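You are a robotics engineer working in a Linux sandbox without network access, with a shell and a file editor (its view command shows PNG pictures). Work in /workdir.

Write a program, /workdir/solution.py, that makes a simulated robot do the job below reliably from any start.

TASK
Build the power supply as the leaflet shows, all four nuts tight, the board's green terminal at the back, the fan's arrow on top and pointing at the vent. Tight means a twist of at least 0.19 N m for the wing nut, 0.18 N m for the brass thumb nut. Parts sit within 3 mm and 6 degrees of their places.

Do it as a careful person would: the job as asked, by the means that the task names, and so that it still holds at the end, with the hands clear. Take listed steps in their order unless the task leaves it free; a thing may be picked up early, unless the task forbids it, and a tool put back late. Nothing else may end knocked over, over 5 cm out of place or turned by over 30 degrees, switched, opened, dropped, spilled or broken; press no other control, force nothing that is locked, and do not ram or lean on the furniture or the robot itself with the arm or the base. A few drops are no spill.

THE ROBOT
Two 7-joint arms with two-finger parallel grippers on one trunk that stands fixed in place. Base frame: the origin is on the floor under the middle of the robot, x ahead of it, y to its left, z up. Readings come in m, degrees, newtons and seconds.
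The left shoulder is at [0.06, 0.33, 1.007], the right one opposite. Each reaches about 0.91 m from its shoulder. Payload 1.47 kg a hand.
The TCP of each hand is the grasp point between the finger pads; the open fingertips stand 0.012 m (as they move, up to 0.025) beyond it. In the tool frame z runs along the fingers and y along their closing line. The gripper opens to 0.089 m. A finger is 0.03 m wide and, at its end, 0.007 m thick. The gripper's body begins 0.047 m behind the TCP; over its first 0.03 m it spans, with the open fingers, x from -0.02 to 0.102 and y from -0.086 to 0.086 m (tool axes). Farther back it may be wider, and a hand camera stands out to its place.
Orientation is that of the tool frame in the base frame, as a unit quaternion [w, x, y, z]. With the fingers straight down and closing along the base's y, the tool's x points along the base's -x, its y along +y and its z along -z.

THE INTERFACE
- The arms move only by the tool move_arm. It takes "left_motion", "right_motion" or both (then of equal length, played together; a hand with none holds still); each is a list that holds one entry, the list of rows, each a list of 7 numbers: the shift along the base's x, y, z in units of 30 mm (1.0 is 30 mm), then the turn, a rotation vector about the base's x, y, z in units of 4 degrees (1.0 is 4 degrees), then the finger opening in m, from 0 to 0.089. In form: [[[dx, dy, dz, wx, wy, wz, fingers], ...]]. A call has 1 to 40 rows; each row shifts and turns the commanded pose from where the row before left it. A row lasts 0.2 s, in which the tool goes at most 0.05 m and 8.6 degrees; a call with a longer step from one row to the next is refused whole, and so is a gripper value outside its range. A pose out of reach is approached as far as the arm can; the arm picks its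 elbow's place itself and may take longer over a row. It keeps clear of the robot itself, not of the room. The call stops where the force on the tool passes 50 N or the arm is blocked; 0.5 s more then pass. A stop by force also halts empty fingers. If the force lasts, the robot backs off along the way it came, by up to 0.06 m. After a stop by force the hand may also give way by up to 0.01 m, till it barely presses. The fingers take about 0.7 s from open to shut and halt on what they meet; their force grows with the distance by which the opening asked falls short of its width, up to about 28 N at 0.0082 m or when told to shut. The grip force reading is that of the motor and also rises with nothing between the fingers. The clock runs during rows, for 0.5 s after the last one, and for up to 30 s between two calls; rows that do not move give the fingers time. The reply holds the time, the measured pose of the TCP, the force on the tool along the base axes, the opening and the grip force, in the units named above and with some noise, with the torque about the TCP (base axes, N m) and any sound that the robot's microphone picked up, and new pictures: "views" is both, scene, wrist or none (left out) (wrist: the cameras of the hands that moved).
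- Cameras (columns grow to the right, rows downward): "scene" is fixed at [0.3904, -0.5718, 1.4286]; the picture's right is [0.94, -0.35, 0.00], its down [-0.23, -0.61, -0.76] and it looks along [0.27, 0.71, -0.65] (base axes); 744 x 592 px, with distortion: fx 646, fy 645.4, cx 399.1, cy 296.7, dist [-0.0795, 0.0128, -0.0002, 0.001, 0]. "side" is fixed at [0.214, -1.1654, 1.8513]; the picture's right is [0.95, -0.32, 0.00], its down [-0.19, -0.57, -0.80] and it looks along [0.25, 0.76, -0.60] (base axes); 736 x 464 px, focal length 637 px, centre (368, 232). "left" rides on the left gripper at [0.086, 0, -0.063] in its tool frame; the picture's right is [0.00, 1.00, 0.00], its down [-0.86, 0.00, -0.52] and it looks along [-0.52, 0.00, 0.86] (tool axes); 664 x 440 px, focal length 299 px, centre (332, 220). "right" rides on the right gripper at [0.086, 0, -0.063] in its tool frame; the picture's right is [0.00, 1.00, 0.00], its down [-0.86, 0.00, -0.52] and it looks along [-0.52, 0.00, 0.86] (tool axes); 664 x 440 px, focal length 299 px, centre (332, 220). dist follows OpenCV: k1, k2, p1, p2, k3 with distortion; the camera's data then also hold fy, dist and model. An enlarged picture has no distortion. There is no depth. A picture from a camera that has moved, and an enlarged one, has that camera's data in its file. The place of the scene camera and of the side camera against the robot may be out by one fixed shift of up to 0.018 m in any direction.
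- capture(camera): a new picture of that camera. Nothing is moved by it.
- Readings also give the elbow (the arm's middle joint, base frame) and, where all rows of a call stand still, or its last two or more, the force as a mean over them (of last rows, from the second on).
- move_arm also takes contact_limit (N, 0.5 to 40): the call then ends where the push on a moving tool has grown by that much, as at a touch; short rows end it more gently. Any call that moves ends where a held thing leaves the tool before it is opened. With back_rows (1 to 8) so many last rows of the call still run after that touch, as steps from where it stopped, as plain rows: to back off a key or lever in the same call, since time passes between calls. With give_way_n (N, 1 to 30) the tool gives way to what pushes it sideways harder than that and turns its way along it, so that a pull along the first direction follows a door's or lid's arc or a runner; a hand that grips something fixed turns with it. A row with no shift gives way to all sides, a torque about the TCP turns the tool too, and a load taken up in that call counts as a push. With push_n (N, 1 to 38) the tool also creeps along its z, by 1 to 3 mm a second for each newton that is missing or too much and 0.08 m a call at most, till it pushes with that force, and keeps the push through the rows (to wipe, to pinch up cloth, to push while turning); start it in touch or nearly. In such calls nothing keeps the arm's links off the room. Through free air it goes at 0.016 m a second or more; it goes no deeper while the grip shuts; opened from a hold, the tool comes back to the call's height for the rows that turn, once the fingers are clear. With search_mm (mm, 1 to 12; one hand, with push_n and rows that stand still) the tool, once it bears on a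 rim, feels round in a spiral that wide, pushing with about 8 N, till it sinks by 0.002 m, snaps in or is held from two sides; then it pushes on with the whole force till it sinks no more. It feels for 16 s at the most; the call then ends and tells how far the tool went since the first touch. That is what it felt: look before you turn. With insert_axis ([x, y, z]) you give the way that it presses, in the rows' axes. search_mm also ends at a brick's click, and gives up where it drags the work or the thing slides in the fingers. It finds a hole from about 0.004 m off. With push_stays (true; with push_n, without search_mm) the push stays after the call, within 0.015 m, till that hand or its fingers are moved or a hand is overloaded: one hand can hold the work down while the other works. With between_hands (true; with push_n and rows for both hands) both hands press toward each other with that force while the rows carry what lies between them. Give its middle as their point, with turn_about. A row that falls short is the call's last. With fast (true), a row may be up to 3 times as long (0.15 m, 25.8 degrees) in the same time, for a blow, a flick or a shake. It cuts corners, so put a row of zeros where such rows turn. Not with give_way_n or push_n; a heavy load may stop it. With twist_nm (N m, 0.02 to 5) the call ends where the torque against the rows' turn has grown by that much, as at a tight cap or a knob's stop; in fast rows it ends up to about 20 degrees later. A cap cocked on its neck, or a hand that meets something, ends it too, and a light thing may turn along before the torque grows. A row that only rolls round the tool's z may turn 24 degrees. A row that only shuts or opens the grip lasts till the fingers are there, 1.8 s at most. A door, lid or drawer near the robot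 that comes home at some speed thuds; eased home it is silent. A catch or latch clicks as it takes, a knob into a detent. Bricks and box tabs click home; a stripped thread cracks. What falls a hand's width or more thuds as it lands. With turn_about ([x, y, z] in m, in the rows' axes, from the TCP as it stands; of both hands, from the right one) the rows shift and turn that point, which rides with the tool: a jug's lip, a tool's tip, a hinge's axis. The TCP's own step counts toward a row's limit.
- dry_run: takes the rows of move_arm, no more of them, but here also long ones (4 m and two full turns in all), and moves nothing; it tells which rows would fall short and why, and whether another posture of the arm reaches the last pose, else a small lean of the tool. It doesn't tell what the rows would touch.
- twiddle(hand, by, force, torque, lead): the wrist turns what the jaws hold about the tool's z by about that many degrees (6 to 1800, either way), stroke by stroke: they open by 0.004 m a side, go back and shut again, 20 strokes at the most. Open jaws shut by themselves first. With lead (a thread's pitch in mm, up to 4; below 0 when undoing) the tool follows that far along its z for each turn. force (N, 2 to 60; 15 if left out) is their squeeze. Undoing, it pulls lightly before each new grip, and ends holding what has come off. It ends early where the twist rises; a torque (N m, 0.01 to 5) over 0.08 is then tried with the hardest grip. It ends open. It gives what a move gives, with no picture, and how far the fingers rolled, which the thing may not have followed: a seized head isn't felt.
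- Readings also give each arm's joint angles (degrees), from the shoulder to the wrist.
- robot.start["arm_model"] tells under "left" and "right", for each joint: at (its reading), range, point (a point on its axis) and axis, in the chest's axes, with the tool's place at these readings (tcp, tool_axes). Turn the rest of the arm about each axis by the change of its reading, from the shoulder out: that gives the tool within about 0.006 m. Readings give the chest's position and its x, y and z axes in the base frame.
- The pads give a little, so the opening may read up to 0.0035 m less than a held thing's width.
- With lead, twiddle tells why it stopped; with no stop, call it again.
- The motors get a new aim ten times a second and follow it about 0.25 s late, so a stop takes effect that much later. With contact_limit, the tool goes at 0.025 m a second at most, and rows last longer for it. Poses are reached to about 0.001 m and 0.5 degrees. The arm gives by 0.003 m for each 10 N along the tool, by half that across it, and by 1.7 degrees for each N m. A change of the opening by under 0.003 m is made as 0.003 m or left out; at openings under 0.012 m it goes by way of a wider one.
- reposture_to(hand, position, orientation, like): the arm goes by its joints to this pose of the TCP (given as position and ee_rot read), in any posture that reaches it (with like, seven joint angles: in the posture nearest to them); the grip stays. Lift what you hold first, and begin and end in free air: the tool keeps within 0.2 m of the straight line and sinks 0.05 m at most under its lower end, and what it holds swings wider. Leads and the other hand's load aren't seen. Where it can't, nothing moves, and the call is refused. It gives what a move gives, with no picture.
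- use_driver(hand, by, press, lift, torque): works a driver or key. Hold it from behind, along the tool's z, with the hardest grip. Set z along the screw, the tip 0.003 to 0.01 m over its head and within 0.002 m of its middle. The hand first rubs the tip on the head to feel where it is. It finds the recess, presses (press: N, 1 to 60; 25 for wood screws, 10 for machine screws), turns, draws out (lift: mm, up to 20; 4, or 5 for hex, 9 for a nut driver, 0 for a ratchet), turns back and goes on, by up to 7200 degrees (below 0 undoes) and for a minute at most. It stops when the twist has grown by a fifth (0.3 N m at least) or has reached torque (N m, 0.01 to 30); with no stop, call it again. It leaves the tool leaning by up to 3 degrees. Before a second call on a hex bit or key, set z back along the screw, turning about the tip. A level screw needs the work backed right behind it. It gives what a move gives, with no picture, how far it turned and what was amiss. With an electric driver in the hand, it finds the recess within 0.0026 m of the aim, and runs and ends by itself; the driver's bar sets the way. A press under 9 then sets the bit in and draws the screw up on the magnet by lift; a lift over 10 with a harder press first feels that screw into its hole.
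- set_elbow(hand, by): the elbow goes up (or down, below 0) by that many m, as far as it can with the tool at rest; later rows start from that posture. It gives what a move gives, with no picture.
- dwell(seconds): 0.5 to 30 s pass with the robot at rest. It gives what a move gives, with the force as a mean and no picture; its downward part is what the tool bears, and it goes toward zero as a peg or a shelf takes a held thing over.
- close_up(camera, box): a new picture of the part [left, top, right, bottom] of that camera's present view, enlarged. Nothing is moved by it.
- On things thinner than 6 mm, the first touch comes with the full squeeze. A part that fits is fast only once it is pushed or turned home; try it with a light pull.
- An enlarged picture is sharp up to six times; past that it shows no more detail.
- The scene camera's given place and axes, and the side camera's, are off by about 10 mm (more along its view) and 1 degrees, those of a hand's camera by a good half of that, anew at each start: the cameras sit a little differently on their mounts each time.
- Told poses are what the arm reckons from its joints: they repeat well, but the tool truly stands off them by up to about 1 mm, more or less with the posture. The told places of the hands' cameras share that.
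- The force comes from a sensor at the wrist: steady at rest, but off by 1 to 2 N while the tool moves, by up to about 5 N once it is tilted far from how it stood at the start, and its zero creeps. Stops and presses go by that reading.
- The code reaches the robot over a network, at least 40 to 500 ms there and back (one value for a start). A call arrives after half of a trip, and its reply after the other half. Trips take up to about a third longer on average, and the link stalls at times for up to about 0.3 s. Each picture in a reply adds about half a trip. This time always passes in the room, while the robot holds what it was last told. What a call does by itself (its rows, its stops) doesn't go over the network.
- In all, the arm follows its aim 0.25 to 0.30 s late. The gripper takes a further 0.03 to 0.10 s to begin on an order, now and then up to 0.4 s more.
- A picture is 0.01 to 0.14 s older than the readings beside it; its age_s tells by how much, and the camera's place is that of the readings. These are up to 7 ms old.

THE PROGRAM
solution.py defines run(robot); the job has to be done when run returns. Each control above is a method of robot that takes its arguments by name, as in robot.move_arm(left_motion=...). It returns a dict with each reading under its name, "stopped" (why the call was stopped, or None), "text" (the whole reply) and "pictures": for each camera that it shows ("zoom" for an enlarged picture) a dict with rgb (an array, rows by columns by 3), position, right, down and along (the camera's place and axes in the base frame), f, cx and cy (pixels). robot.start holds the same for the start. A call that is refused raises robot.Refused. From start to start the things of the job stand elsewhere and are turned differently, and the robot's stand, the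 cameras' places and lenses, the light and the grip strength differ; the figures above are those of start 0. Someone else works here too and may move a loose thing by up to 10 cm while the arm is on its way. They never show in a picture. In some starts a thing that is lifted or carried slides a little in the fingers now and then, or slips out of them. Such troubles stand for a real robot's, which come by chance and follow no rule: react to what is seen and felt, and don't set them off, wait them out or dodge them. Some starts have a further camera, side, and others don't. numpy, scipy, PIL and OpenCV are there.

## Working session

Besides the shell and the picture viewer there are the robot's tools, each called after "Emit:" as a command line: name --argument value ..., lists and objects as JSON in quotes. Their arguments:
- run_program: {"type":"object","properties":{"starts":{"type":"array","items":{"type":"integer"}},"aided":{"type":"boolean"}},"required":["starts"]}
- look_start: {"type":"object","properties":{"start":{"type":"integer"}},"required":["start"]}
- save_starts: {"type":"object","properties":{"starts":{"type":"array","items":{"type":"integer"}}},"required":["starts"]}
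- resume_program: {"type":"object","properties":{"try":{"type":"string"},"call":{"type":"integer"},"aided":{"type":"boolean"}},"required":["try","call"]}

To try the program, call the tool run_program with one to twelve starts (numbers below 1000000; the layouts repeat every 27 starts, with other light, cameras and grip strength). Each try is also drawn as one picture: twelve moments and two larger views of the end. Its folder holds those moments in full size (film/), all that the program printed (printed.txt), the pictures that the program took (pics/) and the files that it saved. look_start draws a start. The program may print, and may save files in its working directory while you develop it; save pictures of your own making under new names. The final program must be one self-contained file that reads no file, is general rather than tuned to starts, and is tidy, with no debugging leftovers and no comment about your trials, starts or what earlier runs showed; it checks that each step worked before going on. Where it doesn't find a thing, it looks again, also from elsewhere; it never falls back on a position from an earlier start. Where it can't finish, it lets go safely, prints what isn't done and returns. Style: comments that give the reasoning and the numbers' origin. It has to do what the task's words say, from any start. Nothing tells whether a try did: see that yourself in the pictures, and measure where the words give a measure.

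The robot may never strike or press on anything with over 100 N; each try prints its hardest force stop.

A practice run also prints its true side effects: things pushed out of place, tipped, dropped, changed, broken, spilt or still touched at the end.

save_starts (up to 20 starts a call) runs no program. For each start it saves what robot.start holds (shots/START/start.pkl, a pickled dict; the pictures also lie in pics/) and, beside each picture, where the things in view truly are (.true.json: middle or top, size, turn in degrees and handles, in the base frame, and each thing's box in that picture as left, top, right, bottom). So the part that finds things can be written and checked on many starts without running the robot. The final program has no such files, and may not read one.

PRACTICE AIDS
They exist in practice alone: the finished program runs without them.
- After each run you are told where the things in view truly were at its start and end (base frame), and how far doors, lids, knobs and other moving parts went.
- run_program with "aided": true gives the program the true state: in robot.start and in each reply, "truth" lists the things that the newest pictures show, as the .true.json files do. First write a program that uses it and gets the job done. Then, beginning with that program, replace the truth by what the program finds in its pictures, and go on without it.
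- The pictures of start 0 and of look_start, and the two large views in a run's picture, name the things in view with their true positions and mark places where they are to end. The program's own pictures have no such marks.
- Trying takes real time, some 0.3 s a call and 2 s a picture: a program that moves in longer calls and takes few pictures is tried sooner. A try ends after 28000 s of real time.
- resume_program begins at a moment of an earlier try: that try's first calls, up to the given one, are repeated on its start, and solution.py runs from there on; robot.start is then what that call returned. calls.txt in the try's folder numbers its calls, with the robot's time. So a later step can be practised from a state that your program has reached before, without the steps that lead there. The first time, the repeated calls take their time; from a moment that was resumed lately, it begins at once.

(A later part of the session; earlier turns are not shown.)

```bash
cd /workdir; cat src/e_kinds.py; cat dev/l.py; python dev/l.py 018_start167 0-99999 'plan wing|take wing|examine True.*wing|rouble' | tail -70 | cut -c1-200
```

```text
# ---------------------------------------------------------------------------
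# The kinds of part: how they may lie and how they can be held.
# ---------------------------------------------------------------------------

ALL_TURNS = np.array([frame(turn=(0, 0, yaw)) for yaw in range(0, 360, 15)])
GRIP = [('tool', float, (4, 4)), ('width', float), ('cost', float), ('firm', bool)]


def pinch(centre, width, patch, turn=(0, 0, 0), pitch=135, cost=0.0):
    """A firm place for the jaws: they close along its y and touch a patch of these half sizes along its x and z."""
    spots = box(np.linspace(-1, 1, 7) * patch[0], (0,), np.linspace(-1, 1, 7) * patch[1])
    return SimpleNamespace(pose=frame(centre, turn), width=width, pairs=spots[:, None], firm=True, cost=cost,
                           pitches=range(-pitch, pitch + 1, 15))


def loose_pinch(shape, attitude, pitches=range(-180, 180, 15)):
    """Where jaws that close along the attitude's y meet the shape; it may swivel there. None if it would slip out."""
    points = placed(inv(attitude), shape.points)
    low, high = points[:, 1].min(), points[:, 1].max()
    near, far = points[points[:, 1] < low + 0.25], points[points[:, 1] > high - 0.25]
    apart = norm((near[:, None] - far)[..., ::2], axis=-1)
    facing = apart.min(1) < apart.min() + 1
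    pairs = np.stack([near, far[apart.argmin(1)]], axis=1)[facing]
    # The pads' friction is about 0.3, which holds two points that lie up to 17 degrees off the closing line.
    skew = np.degrees(np.arctan2(apart.min(), high - low))
    if skew > 17 or high - low > OPEN - 8:
        return None
    centre = pairs.mean((0, 1))
    return SimpleNamespace(pose=attitude @ frame(centre), width=high - low, pairs=pairs - centre, firm=False,
                           cost=0.5 + (skew / 7) ** 2, pitches=pitches)


def grips_of(pinches, depths=(1, 2, 3, 4.5, 6.5, 9, 13), asides=(-9, 0, 9)):
    """The poses of the tool, in the part's frame, that put enough of a pinch between the pads, each with its cost."""
    grips = []
    for place in filter(None, pinches):
        tip = fingertip(place.width)
        shifts = box(asides, (0,), np.array(depths) - tip)
        for pitch in place.pitches:
            x, _, z = np.moveaxis(placed(inv(aimed(0, pitch)), place.pairs) - shifts[:, None, None], -1, 0)
            # The rubber is 29 mm wide and starts nearly a millimetre up the finger.
            inset = np.minimum(14.5 - abs(x), tip - 0.85 - z).min(-1)
            covered = (inset > (0 if place.firm else 0.9)).mean(-1)
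            costs = place.cost + 2 * (1 - covered) + 1.5 / (0.7 + inset.mean(-1).clip(0)) + abs(shifts[:, 0]) / 50
            grips += [(place.pose @ aimed(0, pitch) @ frame(shifts[i]), place.width, costs[i], place.firm)
                      for i in np.flatnonzero(covered > (0.35 if place.firm else 0.22))]
    return np.array(grips, GRIP).view(np.recarray)


class Kind:
    """What the parts of one sort share.

    fold: in how many turns about its axis it looks alike (0 for all). reversible: it also does so upside down.
    rests: the attitudes, as tilt and roll, in which it lies still on level ground. pedestal: how high it is laid out.
    lean: how far off upright it safely rights itself when let go. entry: how high over its seat it first meets its stud
    or guide. drop: from how high it may slide down by itself. thread: how far it has to be screwed down.
    key: the pinch by which it is screwed. sweep: how far each finger has to stand off that to pass round it.
    """

    def __init__(self, name, shape, fold, pinches, loose=(), rests=((0, 0),), pedestal=0, lean=0, drop=1,
                 entry=0, thread=0, key=None, sweep=0, reversible=False):
        self.name, self.shape, self.fold, self.rests, self.pedestal = name, shape, fold, rests, pedestal
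        self.lean, self.drop, self.reversible = lean, drop, reversible
        self.entry, self.thread, self.sweep = entry, thread, sweep
        self.turns = ALL_TURNS[::24 // fold if fold else 1]
        self.flip = turned_about(shape.middle, (0, 180, 0))
        self.grips = grips_of([*pinches, *(loose_pinch(shape, frame(turn=turn)) for turn in loose)])
        self.keys = grips_of([key], depths=(0.5, 2, 3.5, 5))

    def all_round(self, rests, step):
        """The attitudes of these rests that differ, a step of yaw apart."""
        return [frame(turn=(0, 0, yaw)) @ frame(turn=(0, tilt, 0)) @ frame(turn=(0, 0, roll)) for tilt, roll in rests
                for yaw in range(0, 360 if tilt % 180 else 360 // (self.fold or 360), step)]

    def alike(self, pose):
        """The poses that cannot be told from this one; for a round part, one of them has its y level."""
        if not self.fold:
            pose = pose @ frame(turn=(0, 0, azimuth(pose[2])))
        poses = pose @ self.turns
        return np.vstack([poses, poses @ self.flip]) if self.reversible else poses


SPACER = Kind('spacer', washer_shape(7.05, 14, 3.5), 0, [pinch((0, 0, 7), 14, (0, 6.5))],
              rests=((0, 0), (90, 0)), lean=20, drop=12, entry=23, reversible=True)
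THUMB_NUT = Kind('thumb nut', thumb_nut_shape(), 0, [pinch((0, 0, 9), 23.6, (0, 4.5), pitch=180)],
                 rests=((0, 0), (90, 0), (50, 0), (180, 0)), lean=15, entry=7, thread=6,
                 key=pinch((0, 0, 8), 23.6, (0, 4), pitch=45), sweep=4)
WING_NUT = Kind('wing nut', wing_nut_shape(), 2, [pinch((0, 0, 4), 14, (0, 3.5), (0, 0, 90), 60)],
                loose=[(0, 0, roll) for roll in (-16.3, 0, 16.3)],
                rests=((0, 0), (90, -16.3), (90, 16.3), (118, 0), (43, 90), (180, 0)), lean=25, entry=7, thread=6,
                key=pinch((0, 0, 15.5), 3, (11, 2), (0, 0, 90), 30), sweep=21)
PAD = Kind('rubber pad', washer_shape(28, 3, 3.75), 0, [pinch((0, 0, 1.5), 56, (0, 1.3), pitch=45)],
           pedestal=11, drop=12, entry=44, reversible=True)
DISC = Kind('steel disc', washer_shape(24, 2, 3.75), 0, [pinch((0, 0, 1), 48, (0, 0.9), pitch=45)],
            pedestal=11, drop=3, entry=9, reversible=True)
TRANSFORMER = Kind('transformer', transformer_shape(), 0, [pinch((0, 0, 16), 60, (0, 9))],
                   rests=((0, 0), (90, 0)), lean=10, entry=41, reversible=True)
BOARD = Kind('board', board_shape(), 1,
             [pinch((0, y, 1), 70.2, (8, 0.9), (0, 0, yaw), 45, abs(y) / 25) for yaw in (-90, 90)
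              for y in (-35, -18, 0, 18, 35)] +
             [pinch((0, 0, 24), 21.6, (12, 7), (0, 0, yaw), 60, 2) for yaw in (-90, 90)],
             pedestal=12, drop=3, entry=9)
FAN_ROLLS = [turned_about((0, 0, 30), roll * X) for roll in range(0, 360, 90)]
FAN = Kind('fan', fan_shape(), 1,
           [pinch((0, 0, 48), 60, (8, 9), (0, 0, yaw), 180) for yaw in (0, 180)] +
           [pinch(placed(edge, (0, 0, 53)), 20, (12, 5), turn_of(edge @ frame(turn=yaw * Z)), 60, 0.5)
            for edge in FAN_ROLLS for yaw in (-90, 90)],
           loose=[(-90, 0, 0), (90, 0, 0)], rests=((0, 0), (-90, 0), (90, 0)), lean=8, drop=18, entry=35)
LARGE, SMALL = (PAD, DISC, TRANSFORMER, BOARD, FAN), (SPACER, THUMB_NUT, WING_NUT)

# The leaflet's steps, with the seats in the chassis frame. Their heights add up the parts beneath.
STEPS = [(SPACER, [(x, y, 0) for x, y, _ in THREADED_STUDS + PLAIN_STUDS]), (BOARD, [(58, 0, 14)]),
         (THUMB_NUT, [(x, y, 16) for x, y, _ in THREADED_STUDS]),
         *((kind, [(x, y, z) for x, y, _ in BOLTS])
           for kind, z in ((PAD, 0), (TRANSFORMER, 3), (DISC, 35), (WING_NUT, 37))),
         (FAN, [(127.5, 0, 0)])]
KIT = {kind: len(spots) for kind, spots in STEPS}


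class Part(Estimate):
    """A part of the kit; raised is the height of its pedestal, foot the level it reaches down to when tipped."""

    def __init__(self, kind, pose, shift=3, turn=12, raised=0, foot=None):
        super().__init__(pose, shift, turn, kind.shape)
        self.kind, self.raised, self.foot = kind, raised, foot
        # How well a picture confirms it, and whether it has already been moved to free mat.
        self.share, self.evidence, self.cleared = 0, 0, False
        # Only the fan needs several views to tell which way round it is.
        self.views, self.certain = [], True

    @property
    def middle(self):
        return placed(self.pose, self.shape.middle)
import sys,glob,re
run=sorted(glob.glob(f'/workdir/runs/*{sys.argv[1]}'))[-1]
L=open(run+'/log.txt').read().split('\n')
a,b=(map(int,sys.argv[2].split('-')) if len(sys.argv)>2 else (0,1e9)); pat=sys.argv[3] if len(sys.argv)>3 else '.'
t=0
for l in L:
    m=re.match(r'\[(\d+)s',l); t=int(m.group(1)) if m else t
    if a<=t<=b and re.search(pat,l):
        l=re.sub(r' +',' ',l).replace('[ ','[').replace(' ]',']')
        l=re.sub(r'(?<=[\[ ])(-?\d+\.\d)\d(?=[^\[]*\])',r'\1',l)
        print(l[:170])
[1540s c827 p119] examine True wing nut 0.91 78.66 [101.9 -169.4 -2.7] tilt 118.84 0 TRUE[-0.8 -0.4 0.4] t118 y-177.0
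[1540s c827 p120] plan wing nut left 21.99 final False give 3 grip [35.6] [2.3] tilt 29 0 spare 175.48
[1560s c834 p120] take wing nut width 35.60 36.00 force [-1. 2.2 5.1]
[1575s c846 p121] examine True wing nut 0.88 72.52 [101.0 -175.7 -2.5] tilt 118.49 0 TRUE[-1.5 0.2 0.2] t118 y-157.0
[1575s c846 p122] plan wing nut left 23.16 final False give 3 grip [35.6] [2.3] tilt 28 0 spare 210.89
[1588s c850 p122] examine True wing nut 0.90 78.14 [100.8 -175.5 -2.5] tilt 118.59 0 TRUE[-1.6 -0. 0.2] t118 y-157.0
[1588s c850 p123] plan wing nut left 22.18 final False give 3 grip [35.6] [2.3] tilt 29 0 spare 210.57
[1611s c858 p123] take wing nut width 35.60 36.00 force [0.5 1.1 3.2]
[1627s c871 p124] examine True wing nut 0.90 74.23 [101.5 -166.8 -2.4] tilt 118.40 0 TRUE[-1.4 0.1 0.1] t118 y157.0
[1627s c871 p125] plan wing nut left 23.60 final False give 3 grip [35.6] [2.3] tilt 28 0 spare 118.58
[1640s c875 p125] examine True wing nut 0.91 79.41 [101.2 -166.4 -2.7] tilt 118.78 0 TRUE[-1.8 -0.3 0.4] t118 y157.0
[1640s c875 p126] plan wing nut left 22.28 final False give 3 grip [35.6] [2.3] tilt 29 0 spare 117.74
[1659s c882 p126] take wing nut width 35.60 36.00 force [-0.4 1.3 2.3]
[1673s c893 p127] examine True wing nut 0.88 70.78 [100.4 -169.0 -2.3] tilt 118.44 0 TRUE[-1.1 0.2 0.1] t118 y-175.0
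[1673s c893 p128] plan wing nut left 22.92 final False give 3 grip [35.6] [2.3] tilt 28 0 spare 176.98
[1684s c897 p128] examine True wing nut 0.91 79.05 [100.1 -169.2 -2.7] tilt 118.77 0 TRUE[-0.9 -0.1 0.4] t118 y-175.0
[1684s c897 p129] plan wing nut left 21.99 final False give 3 grip [35.6] [2.3] tilt 29 0 spare 178.17
[1703s c905 p129] take wing nut width 35.60 36.00 force [0.4 0.7 1.8]
[1720s c918 p130] examine True wing nut 0.88 73.23 [101.4 -175.7 -2.5] tilt 118.46 0 TRUE[-1.5 0.6 0.2] t118 y-157.0
[1720s c918 p131] plan wing nut left 23.14 final False give 3 grip [35.6] [2.3] tilt 28 0 spare 210.36
[1731s c922 p131] examine True wing nut 0.88 74.92 [100.7 -175.9 -2.6] tilt 118.49 0 TRUE[-1.2 -0.1 0.3] t118 y-157.0
[1731s c922 p132] plan wing nut left 22.17 final False give 3 grip [35.6] [2.3] tilt 28 0 spare 210.74
[1752s c930 p132] take wing nut width 35.60 36.00 force [-1.8 2.8 6.9]
[1770s c944 p133] examine True wing nut 0.89 72.80 [102.8 -167.5 -2.3] tilt 118.32 0 TRUE[-0.8 0.4 0.] t118 y156.0
[1770s c944 p134] plan wing nut left 23.58 final False give 3 grip [35.6] [2.3] tilt 28 0 spare 116.96
[1781s c948 p134] examine True wing nut 0.91 79.12 [102.5 -167.3 -2.6] tilt 118.70 0 TRUE[-1. 0.1 0.3] t118 y156.0
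[1781s c948 p135] plan wing nut left 22.25 final False give 3 grip [35.6] [2.3] tilt 29 0 spare 116.92
[1798s c954 p135] take wing nut width 35.60 36.00 force [0. 1.8 2.2]
[1812s c965 p136] examine True wing nut 0.87 69.92 [100.3 -168.7 -2.3] tilt 118.35 0 TRUE[-1.4 0. 0.] t118 y-174.0
[1812s c965 p137] plan wing nut left 22.84 final False give 3 grip [35.6] [2.3] tilt 28 0 spare 177.95
[1824s c969 p137] examine True wing nut 0.92 80.97 [99.9 -168.6 -2.5] tilt 118.47 0 TRUE[-1.5 -0.4 0.2] t118 y-174.0
[1824s c969 p138] plan wing nut left 21.89 final False give 3 grip [35.6] [2.3] tilt 28 0 spare 178.28
[1841s c975 p138] take wing nut width 35.60 36.00 force [-0.4 1.4 4.6]
[1855s c986 p139] examine True wing nut 0.87 70.90 [102.1 -175.2 -2.4] tilt 118.39 0 TRUE[-1.1 0.3 0.1] t118 y-157.0
[1855s c986 p140] plan wing nut left 23.11 final False give 3 grip [35.6] [2.3] tilt 28 0 spare 209.69
[1866s c990 p140] examine True wing nut 0.87 73.38 [101.8 -174.8 -2.4] tilt 118.42 0 TRUE[-1.5 -0.1 0.2] t118 y-157.0
[1866s c990 p141] plan wing nut left 22.13 final False give 3 grip [35.6] [2.3] tilt 28 0 spare 209.15
[1882s c995 p141] take wing nut width 35.60 36.00 force [-2.3 3. 7.9]
[1898s c1007 p142] examine True wing nut 0.90 73.76 [102.1 -166.8 -2.3] tilt 118.38 0 TRUE[-1.5 -0.4 0.] t118 y156.0
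[1898s c1007 p143] plan wing nut left 23.54 final False give 3 grip [35.6] [2.3] tilt 28 0 spare 117.25
[1910s c1011 p143] examine True wing nut 0.90 77.48 [101.6 -167.1 -2.7] tilt 118.75 0 TRUE[-1.2 -0.8 0.4] t118 y156.0
[1910s c1011 p144] plan wing nut left 22.27 final False give 3 grip [35.6] [2.3] tilt 29 0 spare 117.37
[1927s c1017 p144] take wing nut width 35.60 36.00 force [-0.8 2.3 3.1]
[1945s c1031 p145] examine True wing nut 0.88 71.73 [99.8 -170.3 -2.4] tilt 118.46 0 TRUE[-0.8 0.6 0.1] t118 y-174.0
[1945s c1031 p146] plan wing nut left 22.91 final False give 3 grip [35.6] [2.3] tilt 28 0 spare 181.28
[1957s c1035 p146] examine True wing nut 0.90 77.93 [99.2 -170.2 -2.6] tilt 118.78 0 TRUE[-0.8 -0. 0.3] t118 y-174.0
[1957s c1035 p147] plan wing nut left 21.99 final False give 3 grip [35.6] [2.3] tilt 29 0 spare 182.42
[1976s c1042 p147] take wing nut width 35.60 36.00 force [-0.4 1.2 3.1]
[1993s c1056 p148] examine True wing nut 0.89 73.15 [101.9 -175.5 -2.4] tilt 118.46 0 TRUE[-1.7 0.1 0.1] t118 y-156.0
[1993s c1056 p149] plan wing nut left 23.13 final False give 3 grip [35.6] [2.3] tilt 28 0 spare 211.25
[2005s c1060 p149] examine True wing nut 0.86 72.69 [101.3 -175.5 -2.6] tilt 118.54 0 TRUE[-1.7 -0.6 0.3] t118 y-156.0
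[2005s c1060 p150] plan wing nut left 22.16 final False give 3 grip [35.6] [2.3] tilt 29 0 spare 211.10
[2025s c1068 p150] take wing nut width 35.60 0.00 force [0.3 2.6 7.5]
[2031s c1073 p151] plan wing nut left 22.16 final False give 3 grip [35.6] [2.3] tilt 29 0 spare 211.10
[2038s c1075 p151] examine True wing nut 0.91 78.54 [108.4 -170.4 -2.5] tilt 118.52 0 TRUE[-1.3 0.2 0.3] t118 y-162.0
[2038s c1075 p152] plan wing nut left 22.40 final False give 3 grip [35.6] [2.3] tilt 29 0 spare 195.37
[2055s c1081 p152] take wing nut width 35.60 36.00 force [0. 1.1 2.9]
[2069s c1092 p153] examine True wing nut 0.87 70.35 [102.0 -166.9 -2.3] tilt 118.36 0 TRUE[-1.3 -0.4 0.1] t118 y157.0
[2069s c1092 p154] plan wing nut left 23.59 final False give 3 grip [35.6] [2.3] tilt 28 0 spare 119.02
[2080s c1096 p154] examine True wing nut 0.91 78.55 [101.9 -166.9 -2.7] tilt 118.71 0 TRUE[-1.3 -0.5 0.4] t118 y157.0
[2080s c1096 p155] plan wing nut left 22.28 final False give 3 grip [35.6] [2.3] tilt 29 0 spare 118.45
[2096s c1102 p155] take wing nut width 35.60 36.00 force [0.4 1.2 3.2]
[2113s c1115 p156] examine True wing nut 0.87 70.82 [101.4 -170.0 -2.4] tilt 118.47 0 TRUE[-1.2 0.2 0.1] t118 y-174.0
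[2113s c1115 p157] plan wing nut left 22.87 final False give 3 grip [35.6] [2.3] tilt 28 0 spare 179.22
[2124s c1119 p157] examine True wing nut 0.91 79.18 [100.8 -169.9 -2.5] tilt 118.60 0 TRUE[-1.3 -0.4 0.2] t118 y-174.0
[2124s c1119 p158] plan wing nut left 21.92 final False give 3 grip [35.6] [2.3] tilt 29 0 spare 179.56
[2141s c1125 p158] take wing nut width 35.60 36.00 force [-0.8 1.7 4.5]
[2159s c1139 p159] examine True wing nut 0.89 73.17 [101.1 -175.9 -2.4] tilt 118.40 0 TRUE[-1.3 0.3 0.1] t118 y-156.0
 raise Trouble(f'no {kind.name} could be brought to its place')
<run_path>.Trouble: no wing nut could be brought to its place
```

```bash
cd /workdir; for s in 167 177 182; do echo == $s; python dev/l.py 018_start$s 0-99999 'plan wing|take wing|examine True.*wing|rouble' | awk '!/plan/ || 1' | head -34 | cut -c1-150 | grep -v 'examine.*tilt 0\.' | tail -24; done; grep -n -A14 'def wing_nut_shape' src/b_models.py
```

```text
== 167
[1214s c657 p105] examine True wing nut 0.93 82.44 [110.5 -169.2 -3.2] tilt 118.33 0 TRUE[-0.3 0. 0.3] t118 y10.0
[1214s c657 p106] plan wing nut right 22.64 final False give 3 grip [35.6] [2.3] tilt 28 0 spare 141.93
[1233s c664 p106] take wing nut width 35.60 36.00 force [-0.6 -1.4 3.]
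[1254s c678 p108] plan wing nut left 2.69 final True give 0 grip [14.] [1.2] tilt 15 15 spare 150.90
[1267s c684 p109] plan wing nut left 1.18 final True give 0 grip [14.] [1.2] tilt 15 15 spare 150.78
[1280s c690 p109] take wing nut width 14.00 14.00 force [1. -0.1 0.8]
[1434s c778 p113] plan wing nut left 21.18 final False give 5 grip [27.1] [6.1] tilt 0 0 spare 257.48
[1444s c782 p113] examine True wing nut 0.85 63.73 [-172.9 -206.9 -12.3] tilt 76.93 0 TRUE[-0.6 -0.8 -0.] t77 y83.0
[1444s c782 p114] plan wing nut left 25.83 final False give 5 grip [28.6] [5.2] tilt 0 0 spare 307.83
[1458s c788 p114] take wing nut width 28.68 28.70 force [1.5 1.2 2.9]
[1475s c800 p115] examine True wing nut 0.91 81.22 [102.2 -167.8 -2.5] tilt 118.22 0 TRUE[-1.5 -0.2 0.3] t118 y104.0
[1475s c800 p116] plan wing nut left 24.36 final False give 3 grip [35.6] [2.3] tilt 28 0 spare 16.85
[1491s c804 p116] examine True wing nut 0.94 83.78 [101.9 -168.3 -2.5] tilt 118.49 0 TRUE[-0.9 -0.4 0.2] t118 y104.0
[1491s c804 p117] plan wing nut left 23.72 final False give 3 grip [35.6] [2.3] tilt 28 0 spare 16.44
[1508s c809 p117] take wing nut width 35.60 36.00 force [0.7 1.8 2.4]
[1527s c823 p118] examine True wing nut 0.89 72.35 [102.4 -169.4 -2.4] tilt 118.48 0 TRUE[-0.8 0.2 0.1] t118 y-177.0
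[1527s c823 p119] plan wing nut left 22.91 final False give 3 grip [35.6] [2.3] tilt 28 0 spare 174.70
[1540s c827 p119] examine True wing nut 0.91 78.66 [101.9 -169.4 -2.7] tilt 118.84 0 TRUE[-0.8 -0.4 0.4] t118 y-177.0
[1540s c827 p120] plan wing nut left 21.99 final False give 3 grip [35.6] [2.3] tilt 29 0 spare 175.48
[1560s c834 p120] take wing nut width 35.60 36.00 force [-1. 2.2 5.1]
[1575s c846 p121] examine True wing nut 0.88 72.52 [101.0 -175.7 -2.5] tilt 118.49 0 TRUE[-1.5 0.2 0.2] t118 y-157.0
[1575s c846 p122] plan wing nut left 23.16 final False give 3 grip [35.6] [2.3] tilt 28 0 spare 210.89
[1588s c850 p122] examine True wing nut 0.90 78.14 [100.8 -175.5 -2.5] tilt 118.59 0 TRUE[-1.6 -0. 0.2] t118 y-157.0
[1588s c850 p123] plan wing nut left 22.18 final False give 3 grip [35.6] [2.3] tilt 29 0 spare 210.57
== 177
[1231s c651 p93] take wing nut width 14.00 14.00 force [-1.6 1. 5.2]
[1399s c735 p97] plan wing nut left 25.74 final False give 5 grip [28.4] [3.8] tilt 5 5 spare 399.32
[1409s c739 p97] examine True wing nut 0.88 66.44 [-122.7 -205.6 -11.4] tilt 73.77 0 TRUE[0.3 -0. -0.1] t74 y84.0
[1409s c739 p98] plan wing nut left 25.71 final False give 5 grip [28.2] [4.5] tilt 10 10 spare 387.48
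[1424s c745 p98] take wing nut width 28.26 28.30 force [0.2 0.2 2.3]
[1448s c759 p99] examine True wing nut 0.88 72.68 [260.1 -175.7 -2.2] tilt 118.10 0 TRUE[-0.3 0.3 0.1] t118 y-75.0
[1448s c759 p100] plan wing nut left 22.83 final False give 3 grip [35.6] [2.3] tilt 28 0 spare 195.27
[1462s c763 p100] examine True wing nut 0.89 77.35 [260.0 -175.8 -2.3] tilt 118.55 0 TRUE[-0.1 0.2 0.1] t118 y-75.0
[1462s c763 p101] plan wing nut left 21.89 final False give 3 grip [35.6] [2.3] tilt 29 0 spare 196.16
[1487s c771 p101] take wing nut width 35.60 35.90 force [-0.2 -0.4 3.4]
[1509s c785 p102] examine True wing nut 0.89 72.31 [252.1 -168.3 -2.4] tilt 118.43 0 TRUE[-0.4 0.6 0.2] t118 y-175.0
[1509s c785 p103] plan wing nut left 22.76 final False give 3 grip [35.6] [2.3] tilt 28 0 spare 192.82
[1523s c789 p103] examine True wing nut 0.91 79.08 [252. -168. -2.4] tilt 118.78 0 TRUE[-0.7 0.4 0.3] t118 y-175.0
[1523s c789 p104] plan wing nut left 21.82 final False give 3 grip [35.6] [2.3] tilt 29 0 spare 194.01
[1542s c794 p104] take wing nut width 35.60 35.90 force [-0.2 0.8 5.]
[1558s c805 p105] examine True wing nut 0.90 72.97 [249.7 -170.4 -2.2] tilt 118.48 0 TRUE[0.3 -0.2 0.1] t118 y174.0
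[1558s c805 p106] plan wing nut left 22.75 final False give 3 grip [35.6] [2.3] tilt 28 0 spare 175.65
[1572s c809 p106] examine True wing nut 0.90 78.38 [249.5 -170.0 -2.4] tilt 118.84 0 TRUE[-0.1 -0.5 0.2] t118 y174.0
[1572s c809 p107] plan wing nut left 21.92 final False give 3 grip [35.6] [2.3] tilt 29 0 spare 176.01
[1595s c817 p107] take wing nut width 35.60 35.90 force [-1.3 0.5 5.9]
[1614s c831 p108] examine True wing nut 0.90 75.31 [250.6 -171.1 -2.3] tilt 118.52 0 TRUE[-0.3 -0.1 0.1] t118 y174.0
[1614s c831 p109] plan wing nut left 22.78 final False give 3 grip [35.6] [2.3] tilt 29 0 spare 176.86
[1628s c835 p109] examine True wing nut 0.90 77.08 [250.3 -171.3 -2.5] tilt 118.82 0 TRUE[0. -0.3 0.3] t118 y174.0
[1628s c835 p110] plan wing nut left 21.92 final False give 3 grip [35.6] [2.3] tilt 29 0 spare 177.98
== 182
[1023s c639 p94] take wing nut width 14.00 13.90 force [-0.1 0.6 -0.5]
[1163s c722 p99] plan wing nut right 25.51 final False give 5 grip [28.0] [4.1] tilt 0 0 spare 255.39
[1170s c726 p99] examine True wing nut 0.89 64.58 [-105.3 -208.6 -12.2] tilt 73.27 0 TRUE[-0.2 0.3 0.2] t73 y24.0
[1170s c726 p100] plan wing nut right 24.65 final False give 5 grip [28.1] [4.7] tilt 0 0 spare 249.10
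[1184s c734 p100] take wing nut width 28.19 28.40 force [-0.5 0.4 2.]
[1200s c747 p101] examine True wing nut 0.89 73.38 [-114.1 -168.7 -3.1] tilt 117.77 0 TRUE[-0. 0.1 0.1] t118 y-17.0
[1200s c747 p102] plan wing nut right 22.72 final False give 3 grip [35.6] [2.3] tilt 28 0 spare 294.44
[1213s c751 p102] examine True wing nut 0.94 82.91 [-114.3 -168.9 -3.2] tilt 118.46 0 TRUE[0.1 -0.1 0.2] t118 y-17.0
[1213s c751 p103] plan wing nut right 21.83 final False give 3 grip [35.6] [2.3] tilt 28 0 spare 295.20
[1230s c756 p103] take wing nut width 35.60 36.00 force [-5.3 -3.4 12.4]
[1243s c767 p104] examine True wing nut 0.90 74.01 [-114.2 -172.8 -3.1] tilt 118.31 0 TRUE[-0.1 0.2 0.1] t118 y6.0
[1243s c767 p105] plan wing nut right 22.67 final False give 3 grip [35.6] [2.3] tilt 28 0 spare 260.18
[1256s c771 p105] examine True wing nut 0.91 79.77 [-114.2 -172.8 -3.1] tilt 118.44 0 TRUE[-0.1 0.2 0.1] t118 y6.0
[1256s c771 p106] plan wing nut right 21.66 final False give 3 grip [35.6] [2.3] tilt 28 0 spare 260.42
[1274s c776 p106] take wing nut width 35.60 36.00 force [-0.5 0.6 3.]
[1289s c790 p107] examine True wing nut 0.90 73.66 [-114.4 -172.6 -3.1] tilt 118.31 0 TRUE[-0.3 0.1 0.1] t118 y6.0
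[1289s c790 p108] plan wing nut right 22.63 final False give 3 grip [35.6] [2.3] tilt 28 0 spare 260.52
[1303s c794 p108] examine True wing nut 0.91 78.93 [-114.2 -172.7 -3.1] tilt 118.48 0 TRUE[-0.1 0.2 0.1] t118 y6.0
[1303s c794 p109] plan wing nut right 21.67 final False give 3 grip [35.6] [2.3] tilt 28 0 spare 260.64
[1320s c799 p109] take wing nut width 35.60 36.00 force [0.2 0.9 1.2]
[1333s c810 p110] examine True wing nut 0.90 74.48 [-114.3 -173.0 -3.0] tilt 118.33 0 TRUE[0.1 0. 0.1] t118 y6.0
[1333s c810 p111] plan wing nut right 22.64 final False give 3 grip [35.6] [2.3] tilt 28 0 spare 259.74
[1347s c814 p111] examine True wing nut 0.90 78.68 [-114.3 -173.1 -3.1] tilt 118.39 0 TRUE[0.3 -0. 0.1] t118 y6.0
[1347s c814 p112] plan wing nut right 21.65 final False give 3 grip [35.6] [2.3] tilt 28 0 spare 259.85
43:def wing_nut_shape():
44-    outline = [(5.2, 1.4), (11.9, 5.2), (17.8, 12.1), (16.9, 17.8), (11, 17.8), (5.2, 7.7)]
45-    wings = [np.array([(x, side * y, z) for y, z in outline for x in (-1.5, 1.5)]) for side in (-1, 1)]
46-    return Shape([lathe([(7.05, 0), (7.05, 8.1)], corners=24), *wings], outlines=holes(3.3, 8.1), step=1)
47-
48-
49-def transformer_shape():
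50-    shoulder = [(23.7 + 6.3 * np.sin(a), 7.9 - 7.9 * np.cos(a)) for a in np.radians([0, 30, 60, 90])]
51-    body = lathe(shoulder + [(r, 32.2 - z) for r, z in shoulder], corners=48)
52-    tape = [(ring(30.4, z), ring(1, 0)) for z in (10.2, 22.3)]
53-    return Shape([body], outlines=holes(3.7, 32.2) + holes(12, 32.2) + tape, step=4)
54-
55-
56-def board_shape():
57-    # Of the 2 mm plate only the top face shows edges.
```

```bash
cd /workdir; for s in 164 166 174; do echo == $s; python dev/l.py 018_start$s 0-99999 'plan wing|take wing|examine True.*wing|rouble' | cut -c1-150 | grep -v 'examine.*tilt 0\.' | tail -24; done; cat dev/twing.py
```

```text
== 164
[36s c24 p8] examine True wing nut 0.79 65.06 [-143.6 -120.9 -1.] tilt 91.34 0 TRUE[-0.2 0. -0.3] t90 y130.0
[36s c25 p9] examine True wing nut 0.63 45.97 [-126.5 -187.8 -0.8] tilt 89.81 0 TRUE[-0.5 0.1 -0.4] t90 y-106.0
[1137s c649 p102] plan wing nut right 14.78 final False give 3 grip [34.8] [3.8] tilt -1 65 spare 47.90
[1149s c655 p102] examine True wing nut 0.88 81.00 [-142.3 -121.7 -1.1] tilt 90.49 0 TRUE[0.8 0. -0.4] t90 y129.0
[1149s c655 p103] plan wing nut right 17.46 final False give 5 grip [34.8] [3.6] tilt 0 0 spare 61.02
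[1168s c663 p103] take wing nut width 34.87 35.20 force [0.7 -0.4 2.9]
[1187s c677 p104] examine True wing nut 0.90 84.76 [-14.6 -170.9 -1.2] tilt 90.05 0 TRUE[1.1 -0.8 -0.4] t90 y128.0
[1187s c677 p105] plan wing nut right 11.02 final False give 3 grip [34.8] [3.8] tilt 0 65 spare 172.56
[1190s c679 p105] examine True wing nut 0.85 77.21 [-14.5 -170.6 -1.4] tilt 90.01 0 TRUE[0.8 -0.7 -0.2] t90 y128.0
[1190s c679 p106] plan wing nut right 10.84 final False give 3 grip [34.8] [3.8] tilt 0 65 spare 172.56
[1205s c687 p106] take wing nut width 34.87 35.20 force [0.9 -0.3 2.]
[1240s c705 p109] plan wing nut left 2.69 final True give 0 grip [14.] [1.5] tilt 15 15 spare 217.92
[1254s c711 p110] plan wing nut left 1.25 final True give 0 grip [14.] [1.5] tilt 15 15 spare 214.78
[1265s c716 p110] take wing nut width 14.00 14.10 force [-0.6 -0.3 1.1]
[1424s c797 p114] plan wing nut right 13.32 final False give 3 grip [34.8] [3.8] tilt 0 65 spare 125.23
[1439s c803 p114] examine True wing nut 0.90 84.18 [-127.7 -189.4 -0.8] tilt 90.44 0 TRUE[0.6 -0.9 -0.3] t90 y-107.0
[1439s c803 p115] plan wing nut right 12.07 final False give 3 grip [34.8] [3.8] tilt 0 65 spare 129.63
[1452s c808 p115] take wing nut width 34.87 35.20 force [-0.3 0. 4.]
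[1476s c822 p117] plan wing nut left 2.62 final True give 0 grip [14.] [1.2] tilt 16 15 spare 239.83
[1490s c828 p118] plan wing nut left 1.16 final True give 0 grip [14.] [1.2] tilt 15 15 spare 236.58
[1505s c836 p118] take wing nut width 14.00 14.10 force [-0.2 0. 1.6]
== 166
[1379s c808 p109] plan wing nut right 26.50 final False give 5 grip [27.9] [4.7] tilt 0 0 spare 46.40
[1389s c812 p109] examine True wing nut 0.88 62.76 [-83.9 -205.4 -12.3] tilt 71.26 0 TRUE[-0.2 0.4 0.3] t71 y55.0
[1389s c812 p110] plan wing nut right 19.43 final False give 5 grip [29.5] [2.1] tilt 0 0 spare 37.03
[1399s c816 p110] examine True wing nut 0.91 65.34 [-83.8 -204.7 -13.3] tilt 71.50 0 TRUE[-0.9 0.4 1.2] t71 y55.0
[1399s c816 p111] plan wing nut right 26.58 final False give 5 grip [27.9] [4.8] tilt 0 0 spare 46.42
[1409s c820 p111] examine True wing nut 0.87 61.48 [-84.3 -205.8 -12.4] tilt 71.26 0 TRUE[0.2 0.1 0.4] t71 y55.0
[1409s c820 p112] plan wing nut left 18.38 final False give 5 grip [29.5] [2.0] tilt 0 0 spare 265.87
[1421s c826 p112] examine True wing nut 0.82 55.43 [-84.2 -205.6 -11.9] tilt 71.04 0 TRUE[0.1 0.2 -0.1] t71 y55.0
[1421s c826 p113] plan wing nut left 17.06 final False give 5 grip [29.5] [1.9] tilt 0 0 spare 265.90
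[1432s c831 p113] take wing nut width 29.59 29.30 force [-0.5 0.2 2.]
[1450s c845 p114] examine True wing nut 0.88 78.62 [124.0 -164.9 -3.3] tilt 117.94 0 TRUE[-0.1 -0.7 0.2] t118 y14.0
[1450s c845 p115] plan wing nut right 25.02 final False give 3 grip [35.6] [3.5] tilt 43 14 spare 146.46
[1467s c851 p115] examine True wing nut 0.94 85.01 [124.1 -164.9 -3.3] tilt 118.55 0 TRUE[-0. -0.7 0.2] t118 y14.0
[1467s c851 p116] plan wing nut right 25.88 final False give 3 grip [35.6] [3.5] tilt 44 14 spare 146.50
[1486s c859 p116] take wing nut width 35.60 0.00 force [-0.2 -1.1 3.7]
[1492s c864 p117] plan wing nut right 25.86 final False give 3 grip [35.6] [3.5] tilt 44 14 spare 146.50
[1500s c866 p117] examine True wing nut 0.85 73.45 [112.7 -161.4 -2.3] tilt 90.74 0 TRUE[0.5 -0.2 0.2] t90 y32.0
[1500s c866 p118] plan wing nut left 13.19 final False give 3 grip [34.8] [3.8] tilt -1 65 spare 104.63
[1512s c872 p118] examine True wing nut 0.90 84.38 [112.9 -161.4 -2.3] tilt 90.21 0 TRUE[0.5 -0.1 0.2] t90 y32.0
[1512s c872 p119] plan wing nut left 11.44 final False give 3 grip [34.8] [3.8] tilt 0 65 spare 106.89
[1523s c877 p119] take wing nut width 34.87 35.10 force [-2.4 -0.8 2.1]
[1542s c891 p121] plan wing nut left 2.64 final True give 0 grip [14.] [1.5] tilt 16 15 spare 183.05
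[1550s c895 p122] plan wing nut left 1.18 final True give 0 grip [14.] [1.5] tilt 15 15 spare 181.77
[1560s c901 p122] take wing nut width 14.00 14.00 force [-1.1 -0.6 0.]
== 174
[34s c25 p9] examine True wing nut 0.61 40.45 [-83.0 -157.6 -0.8] tilt 89.19 0 TRUE[-2.3 -0.3 -0.4] t90 y-21.0
[76s c43 p23] examine True wing nut 0.85 69.23 [-153.7 -211.9 -13.8] tilt 90.55 0 TRUE[-1. -0.1 0.7] t90 y-115.0
[972s c564 p89] plan wing nut left 13.36 final False give 3 grip [34.8] [3.8] tilt 1 65 spare 316.83
[980s c568 p89] examine True wing nut 0.89 83.46 [-80.9 -160.7 -1.6] tilt 90.37 0 TRUE[0.2 -0.5 -0.2] t90 y-21.0
[980s c568 p90] plan wing nut left 12.05 final False give 3 grip [34.8] [3.8] tilt 0 65 spare 319.54
[995s c576 p90] take wing nut width 34.87 35.10 force [-0.3 -0.4 2.3]
[1012s c588 p92] plan wing nut left 2.86 final True give 0 grip [14.] [1.5] tilt 15 15 spare 218.08
[1021s c592 p93] plan wing nut left 1.39 final True give 0 grip [14.] [1.5] tilt 15 15 spare 214.67
[1031s c597 p93] take wing nut width 14.00 14.00 force [-0.3 0.5 0.7]
[1191s c683 p97] plan wing nut left 16.70 final False give 5 grip [35.0] [1.9] tilt 0 0 spare 398.70
[1200s c687 p97] examine True wing nut 0.81 62.24 [-149.3 -216.7 -14.9] tilt 90.68 0 TRUE[-0.1 0.1 -0.] t90 y-115.0
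[1200s c687 p98] plan wing nut left 14.86 final False give 5 grip [35.0] [1.5] tilt 0 0 spare 398.34
[1215s c693 p98] take wing nut width 35.02 35.10 force [0.1 0.1 -0.4]
[1235s c707 p99] examine True wing nut 0.89 77.66 [167.4 -166.0 -3.4] tilt 90.41 0 TRUE[-0.3 0.5 0.] t90 y-145.0
[1235s c707 p100] plan wing nut right 13.37 final False give 3 grip [34.8] [3.8] tilt 0 65 spare 185.63
[1246s c713 p100] examine True wing nut 0.90 83.52 [168.1 -165.3 -3.0] tilt 90.20 0 TRUE[-1. 1.1 -0.3] t90 y-145.0
[1246s c713 p101] plan wing nut right 11.79 final False give 3 grip [34.8] [3.8] tilt 0 65 spare 187.36
[1262s c721 p101] take wing nut width 34.87 35.10 force [-0.4 0.6 1.7]
[1282s c734 p103] plan wing nut left 2.73 final True give 0 grip [14.] [1.5] tilt 15 15 spare 235.16
[1294s c740 p104] plan wing nut left 1.27 final True give 0 grip [14.] [1.5] tilt 15 15 spare 233.65
[1310s c748 p104] take wing nut width 14.00 14.00 force [-0.2 -0.1 0.1]
[1368s c786 p110] plan wing nut left 2.69 final True give 0 grip [14.] [1.5] tilt 15 15 spare 246.63
[1376s c790 p111] plan wing nut left 1.20 final True give 0 grip [14.] [1.5] tilt 15 15 spare 246.04
[1392s c798 p111] take wing nut width 14.00 14.00 force [-0.5 0. 0.9]
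import sys; sys.path.insert(0,'/workdir/dev')
from tplan import *
rng=np.random.default_rng(int(sys.argv[1]))
for i in map(int,sys.argv[1:]):
  arms,B=world(i)
  for k,seats in STEPS[:6]:
    for s in seats:
        part=[p for p in B.loose if p.kind is k][0]; B.loose.remove(part); part.pose=B.seat(s); B.fitted.append(part)
  B.loose=[p for p in B.loose if p.kind is FAN]; k=WING_NUT
  for n,rest in enumerate([(118,0),(118,0),(43,90),(180,0),(90,16.3)]):
    seat=B.seat(STEPS[6][1][n%2]); t0=time.process_time()
    part=Part(k,standing(k.shape,frame(turn=Z*rng.random()*360)@k.all_round([rest],360)[0],B.point(rng.uniform(-150,200),rng.uniform(-170,-130),-8))); B.loose.append(part); o=''
    for _ in range(6):
        m=plan(B,arms,part,seat)
        if m is None: o+='FAIL'; break
        o+=('*' if m.target.give==5 else '')+f"{m.arm.side[0]}{m.cost:.0f}({-tilt(m.tool)},{-tilt(m.end@m.grip.tool[0])},w{m.grip.width[0]:.0f}) "
        if m.target.final:
            part.pose=frame(-6*Z)@m.end@frame(turn=7*Z); s=plan_strokes(B,arms,part,seat,True); o+=f'last {s.arm.side[0]} L{s.length} t{-tilt(s.tool)} c{s.cost:.1f}'
            break
        m.part.pose=settle(k,m.end); m.part.cleared=True
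    B.loose.remove(part); print(i,rest,o,f'[{time.process_time()-t0:.0f}s]',flush=True)
```

```bash
cd /workdir; python dev/l.py 018_start167 1100-1256 | cut -c1-160; python dev/l.py 018_start182 1184-1290 | cut -c1-160; grep -n -A32 'def grip_seen' src/*.py | cut -d- -f3- | cut -c1-130
```

```text
[1104s c589 p97] lower [-0.1 -0.2 -0.5] [1.1 -0.2 0.5] None
[1106s c590 p97] take steel disc width 48.00 47.30 force [1.3 -0.1 0.5]
[1110s c593 p97] grip steel disc 0 0.86 0.86 [-0.4 0.0 0.3] [-0.0 -0.7 0.0]
[1110s c593 p98] held TRUE[-0.2 -0.7 1.1] t0 y-120.0
[1110s c594 p98] chassis 0.92 [-1.1 0.5 -0.5 0.0 0.0 -0.0]
[1116s c597 p98] lower [0.0 0.0 0.4] [1.1 0.2 0.9] None
[1122s c602 p98] seated steel disc 0.97 [0.1 0.1 -0.4] yaw -88.07 TRUE[-0.3 -0.6 -0.1] t0 y-120.0
[1122s c602 p99] CHECKPOINT 602 steel disc
[1122s c602 p99] plan steel disc left 2.29 final True give 3 grip [48.] [0.7] tilt 14 15 spare 148.00
[1127s c606 p99] examine True steel disc 0.93 110.60 [-315.2 -39.9 4.4] tilt 0.99 11 TRUE[-1.2 -1.4 -0.3] t0 y-86.0
[1127s c606 p100] plan steel disc left 0.92 final True give 3 grip [48.] [0.7] tilt 16 15 spare 158.09
[1135s c611 p100] lower [-0.3 0.0 -0.1] [1.1 0.1 0.4] None
[1137s c612 p100] take steel disc width 48.00 47.90 force [1. 0.2 0.6]
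[1143s c615 p100] grip steel disc 0 0.79 0.79 [-0.6 0.0 0.7] [-1.2 0.0 -0.7]
[1143s c615 p101] held TRUE[-1. -0.7 0.4] t1 y-114.0
[1143s c616 p101] chassis 0.88 [0.5 -0.1 0.6 -0.0 -0.0 0.0]
[1153s c622 p101] lower [0.0 -0.3 0.4] [0.7 0.4 1.] None
[1158s c627 p101] seated steel disc 0.94 [0.1 -0.3 -0.7] yaw -84.50 TRUE[-0.7 -1.3 -0.7] t0 y-115.0
[1158s c627 p102] CHECKPOINT 627 steel disc
[1158s c627 p102] plan wing nut left 17.38 final False give 5 grip [29.3] [2.5] tilt 0 0 spare 231.41
[1165s c631 p102] examine True wing nut 0.89 70.74 [-33.4 -212.2 -12.6] tilt 80.07 0 TRUE[-1.2 -0.5 -0.1] t80 y48.0
[1165s c631 p103] plan wing nut left 15.87 final False give 5 grip [29.3] [2.5] tilt 0 0 spare 232.19
[1177s c636 p103] lower [-0.1 0.2 0.0] [0.6 0.1 0.2] None
[1179s c637 p103] take wing nut width 29.34 29.00 force [0.5 -0.1 0.7]
[1183s c640 p103] grip wing nut 0 0.81 0.81 [-0.2 -0.1 -0.0] [-0.3 -0.0 0.2]
[1183s c640 p104] held TRUE[-1.6 0.3 0.2] t80 y18.0
[1192s c646 p104] lower [-0.0 0.2 -0.4] [0.5 0.2 0.4] None
[1197s c651 p104] examine True wing nut 0.87 76.16 [110.1 -168.0 -3.0] tilt 118.18 0 TRUE[-1.4 -0.5 0.2] t118 y10.0
[1197s c651 p105] plan wing nut right 21.92 final False give 3 grip [35.6] [2.3] tilt 28 0 spare 139.06
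[1214s c657 p105] examine True wing nut 0.93 82.44 [110.5 -169.2 -3.2] tilt 118.33 0 TRUE[-0.3 0. 0.3] t118 y10.0
[1214s c657 p106] plan wing nut right 22.64 final False give 3 grip [35.6] [2.3] tilt 28 0 spare 141.93
[1231s c663 p106] lower [0.3 -0.0 0.4] [0.7 -0.2 0.5] None
[1233s c664 p106] take wing nut width 35.60 36.00 force [-0.6 -1.4 3.]
[1240s c667 p106] grip wing nut 0 0.84 0.84 [-0.2 -0. 0.5] [0.8 0.0 -1.9]
[1240s c667 p107] held TRUE[-0.5 0.6 0.3] t91 y-178.0
[1249s c673 p107] lower [0.5 1.0 1.9] [0.7 1. 2.] None
[1254s c678 p107] examine True wing nut 0.87 75.94 [122.4 -180.6 0.0] tilt 0.34 0 TRUE[0.3 0.7 0.1] t0 y-169.0
[1254s c678 p108] plan wing nut left 2.69 final True give 0 grip [14.] [1.2] tilt 15 15 spare 150.90
[1184s c734 p100] take wing nut width 28.19 28.40 force [-0.5 0.4 2.]
[1188s c737 p100] grip wing nut 0 0.86 0.86 [0.1 -0.0 0.0] [0.3 -0.0 -0.8]
[1188s c737 p101] held TRUE[-0.1 0.3 -0.3] t74 y-5.0
[1195s c742 p101] lower [0.0 -0.2 -0.2] [0.2 1.1 -0.8] None
[1200s c747 p101] examine True wing nut 0.89 73.38 [-114.1 -168.7 -3.1] tilt 117.77 0 TRUE[-0. 0.1 0.1] t118 y-17.0
[1200s c747 p102] plan wing nut right 22.72 final False give 3 grip [35.6] [2.3] tilt 28 0 spare 294.44
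[1213s c751 p102] examine True wing nut 0.94 82.91 [-114.3 -168.9 -3.2] tilt 118.46 0 TRUE[0.1 -0.1 0.2] t118 y-17.0
[1213s c751 p103] plan wing nut right 21.83 final False give 3 grip [35.6] [2.3] tilt 28 0 spare 295.20
[1229s c755 p103] lower [0.2 0.0 0.5] [0.1 0.7 0.4] None
[1230s c756 p103] take wing nut width 35.60 36.00 force [-5.3 -3.4 12.4]
[1234s c759 p103] grip wing nut 0 0.86 0.86 [-0.5 -0.0 0.8] [0.1 -0.1 0.0]
[1234s c759 p104] held TRUE[0.1 -0.7 -0.1] t90 y0.0
[1238s c762 p104] lower [-0. 0.1 0.1] [-0.4 1. -0.6] None
[1243s c767 p104] examine True wing nut 0.90 74.01 [-114.2 -172.8 -3.1] tilt 118.31 0 TRUE[-0.1 0.2 0.1] t118 y6.0
[1243s c767 p105] plan wing nut right 22.67 final False give 3 grip [35.6] [2.3] tilt 28 0 spare 260.18
[1256s c771 p105] examine True wing nut 0.91 79.77 [-114.2 -172.8 -3.1] tilt 118.44 0 TRUE[-0.1 0.2 0.1] t118 y6.0
[1256s c771 p106] plan wing nut right 21.66 final False give 3 grip [35.6] [2.3] tilt 28 0 spare 260.42
[1272s c775 p106] lower [0.8 0.0 0.5] [0.3 0.6 1.6] None
[1274s c776 p106] take wing nut width 35.60 36.00 force [-0.5 0.6 3.]
[1277s c779 p106] grip wing nut 0 0.87 0.87 [-0.4 -0.0 0.6] [0.3 -0.7 -0.0]
[1277s c779 p107] held TRUE[0.1 0.4 0.7] t89 y0.0
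[1284s c785 p107] lower [0.2 -0.0 0.0] [-0.4 1. -0.4] None
[1289s c790 p107] examine True wing nut 0.90 73.66 [-114.4 -172.6 -3.1] tilt 118.31 0 TRUE[-0.3 0.1 0.1] t118 y6.0
[1289s c790 p108] plan wing nut right 22.63 final False give 3 grip [35.6] [2.3] tilt 28 0 spare 260.52
src/f_bench.py:66:def grip_seen(view, kind, expected):
    """The pose of a held part in the tool frame, as the picture shows it; None if it doesn't."""
    view = view.riding()
    # The jaws fix it along their closing line. It may have slid between them or, less likely, swung.
    starts = [frame((x, 0, z)) @ expected for z in (0, 4, 8, -4) for x in (0, -4, 4)]
    trials = [Part(kind, pose, (1.5, 0.4, 1), (1, 1.5, 1.5)) for pose in starts]
    trials += [Part(kind, turned_about((0, 0, 18), (0, swing, 0)) @ pose, (3, 0.5, 3), (4, 10, 4))
               for pose in starts[:4] for swing in (-25, -8, 8, 25)]
    for i, part in enumerate(trials):
        fit([part], [(part, view)], (3, 1.5, 0.8, 0.4))
        part.share, length = agreement(part, [view])
        part.evidence = (part.share - 0.25 - 0.03 * (i > 0) - 0.06 * (i >= len(starts))) * length
    best = max((part for part in trials if part.share >= trials[0].share), key=lambda part: part.evidence)
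    log('grip', kind.name, trials.index(best), best.share, trials[0].share, placed(best.pose, kind.shape.middle) - placed(expected
    snap(view, [best], f'grip {best.share:.2f}')  #DEV
    return best.pose if best.share > 0.4 else None


class Bench:
    """What is known of the bench. Its frame is the one that the chassis had at first."""

    def __init__(self, chassis):
        self.chassis, self.pose, self.leaflet = chassis, chassis.pose, []
        self.loose, self.fitted, self.pedestals, self.lost = [], [], [], []

    def point(self, x, y, z=0):
        return placed(self.pose, (x, y, z))

    def seat(self, spot):
        return self.chassis.pose @ frame(spot)

    def bodies(self, without=None):
        return [body for body in (self.chassis, *self.fitted, *self.loose) if body is not without]
```

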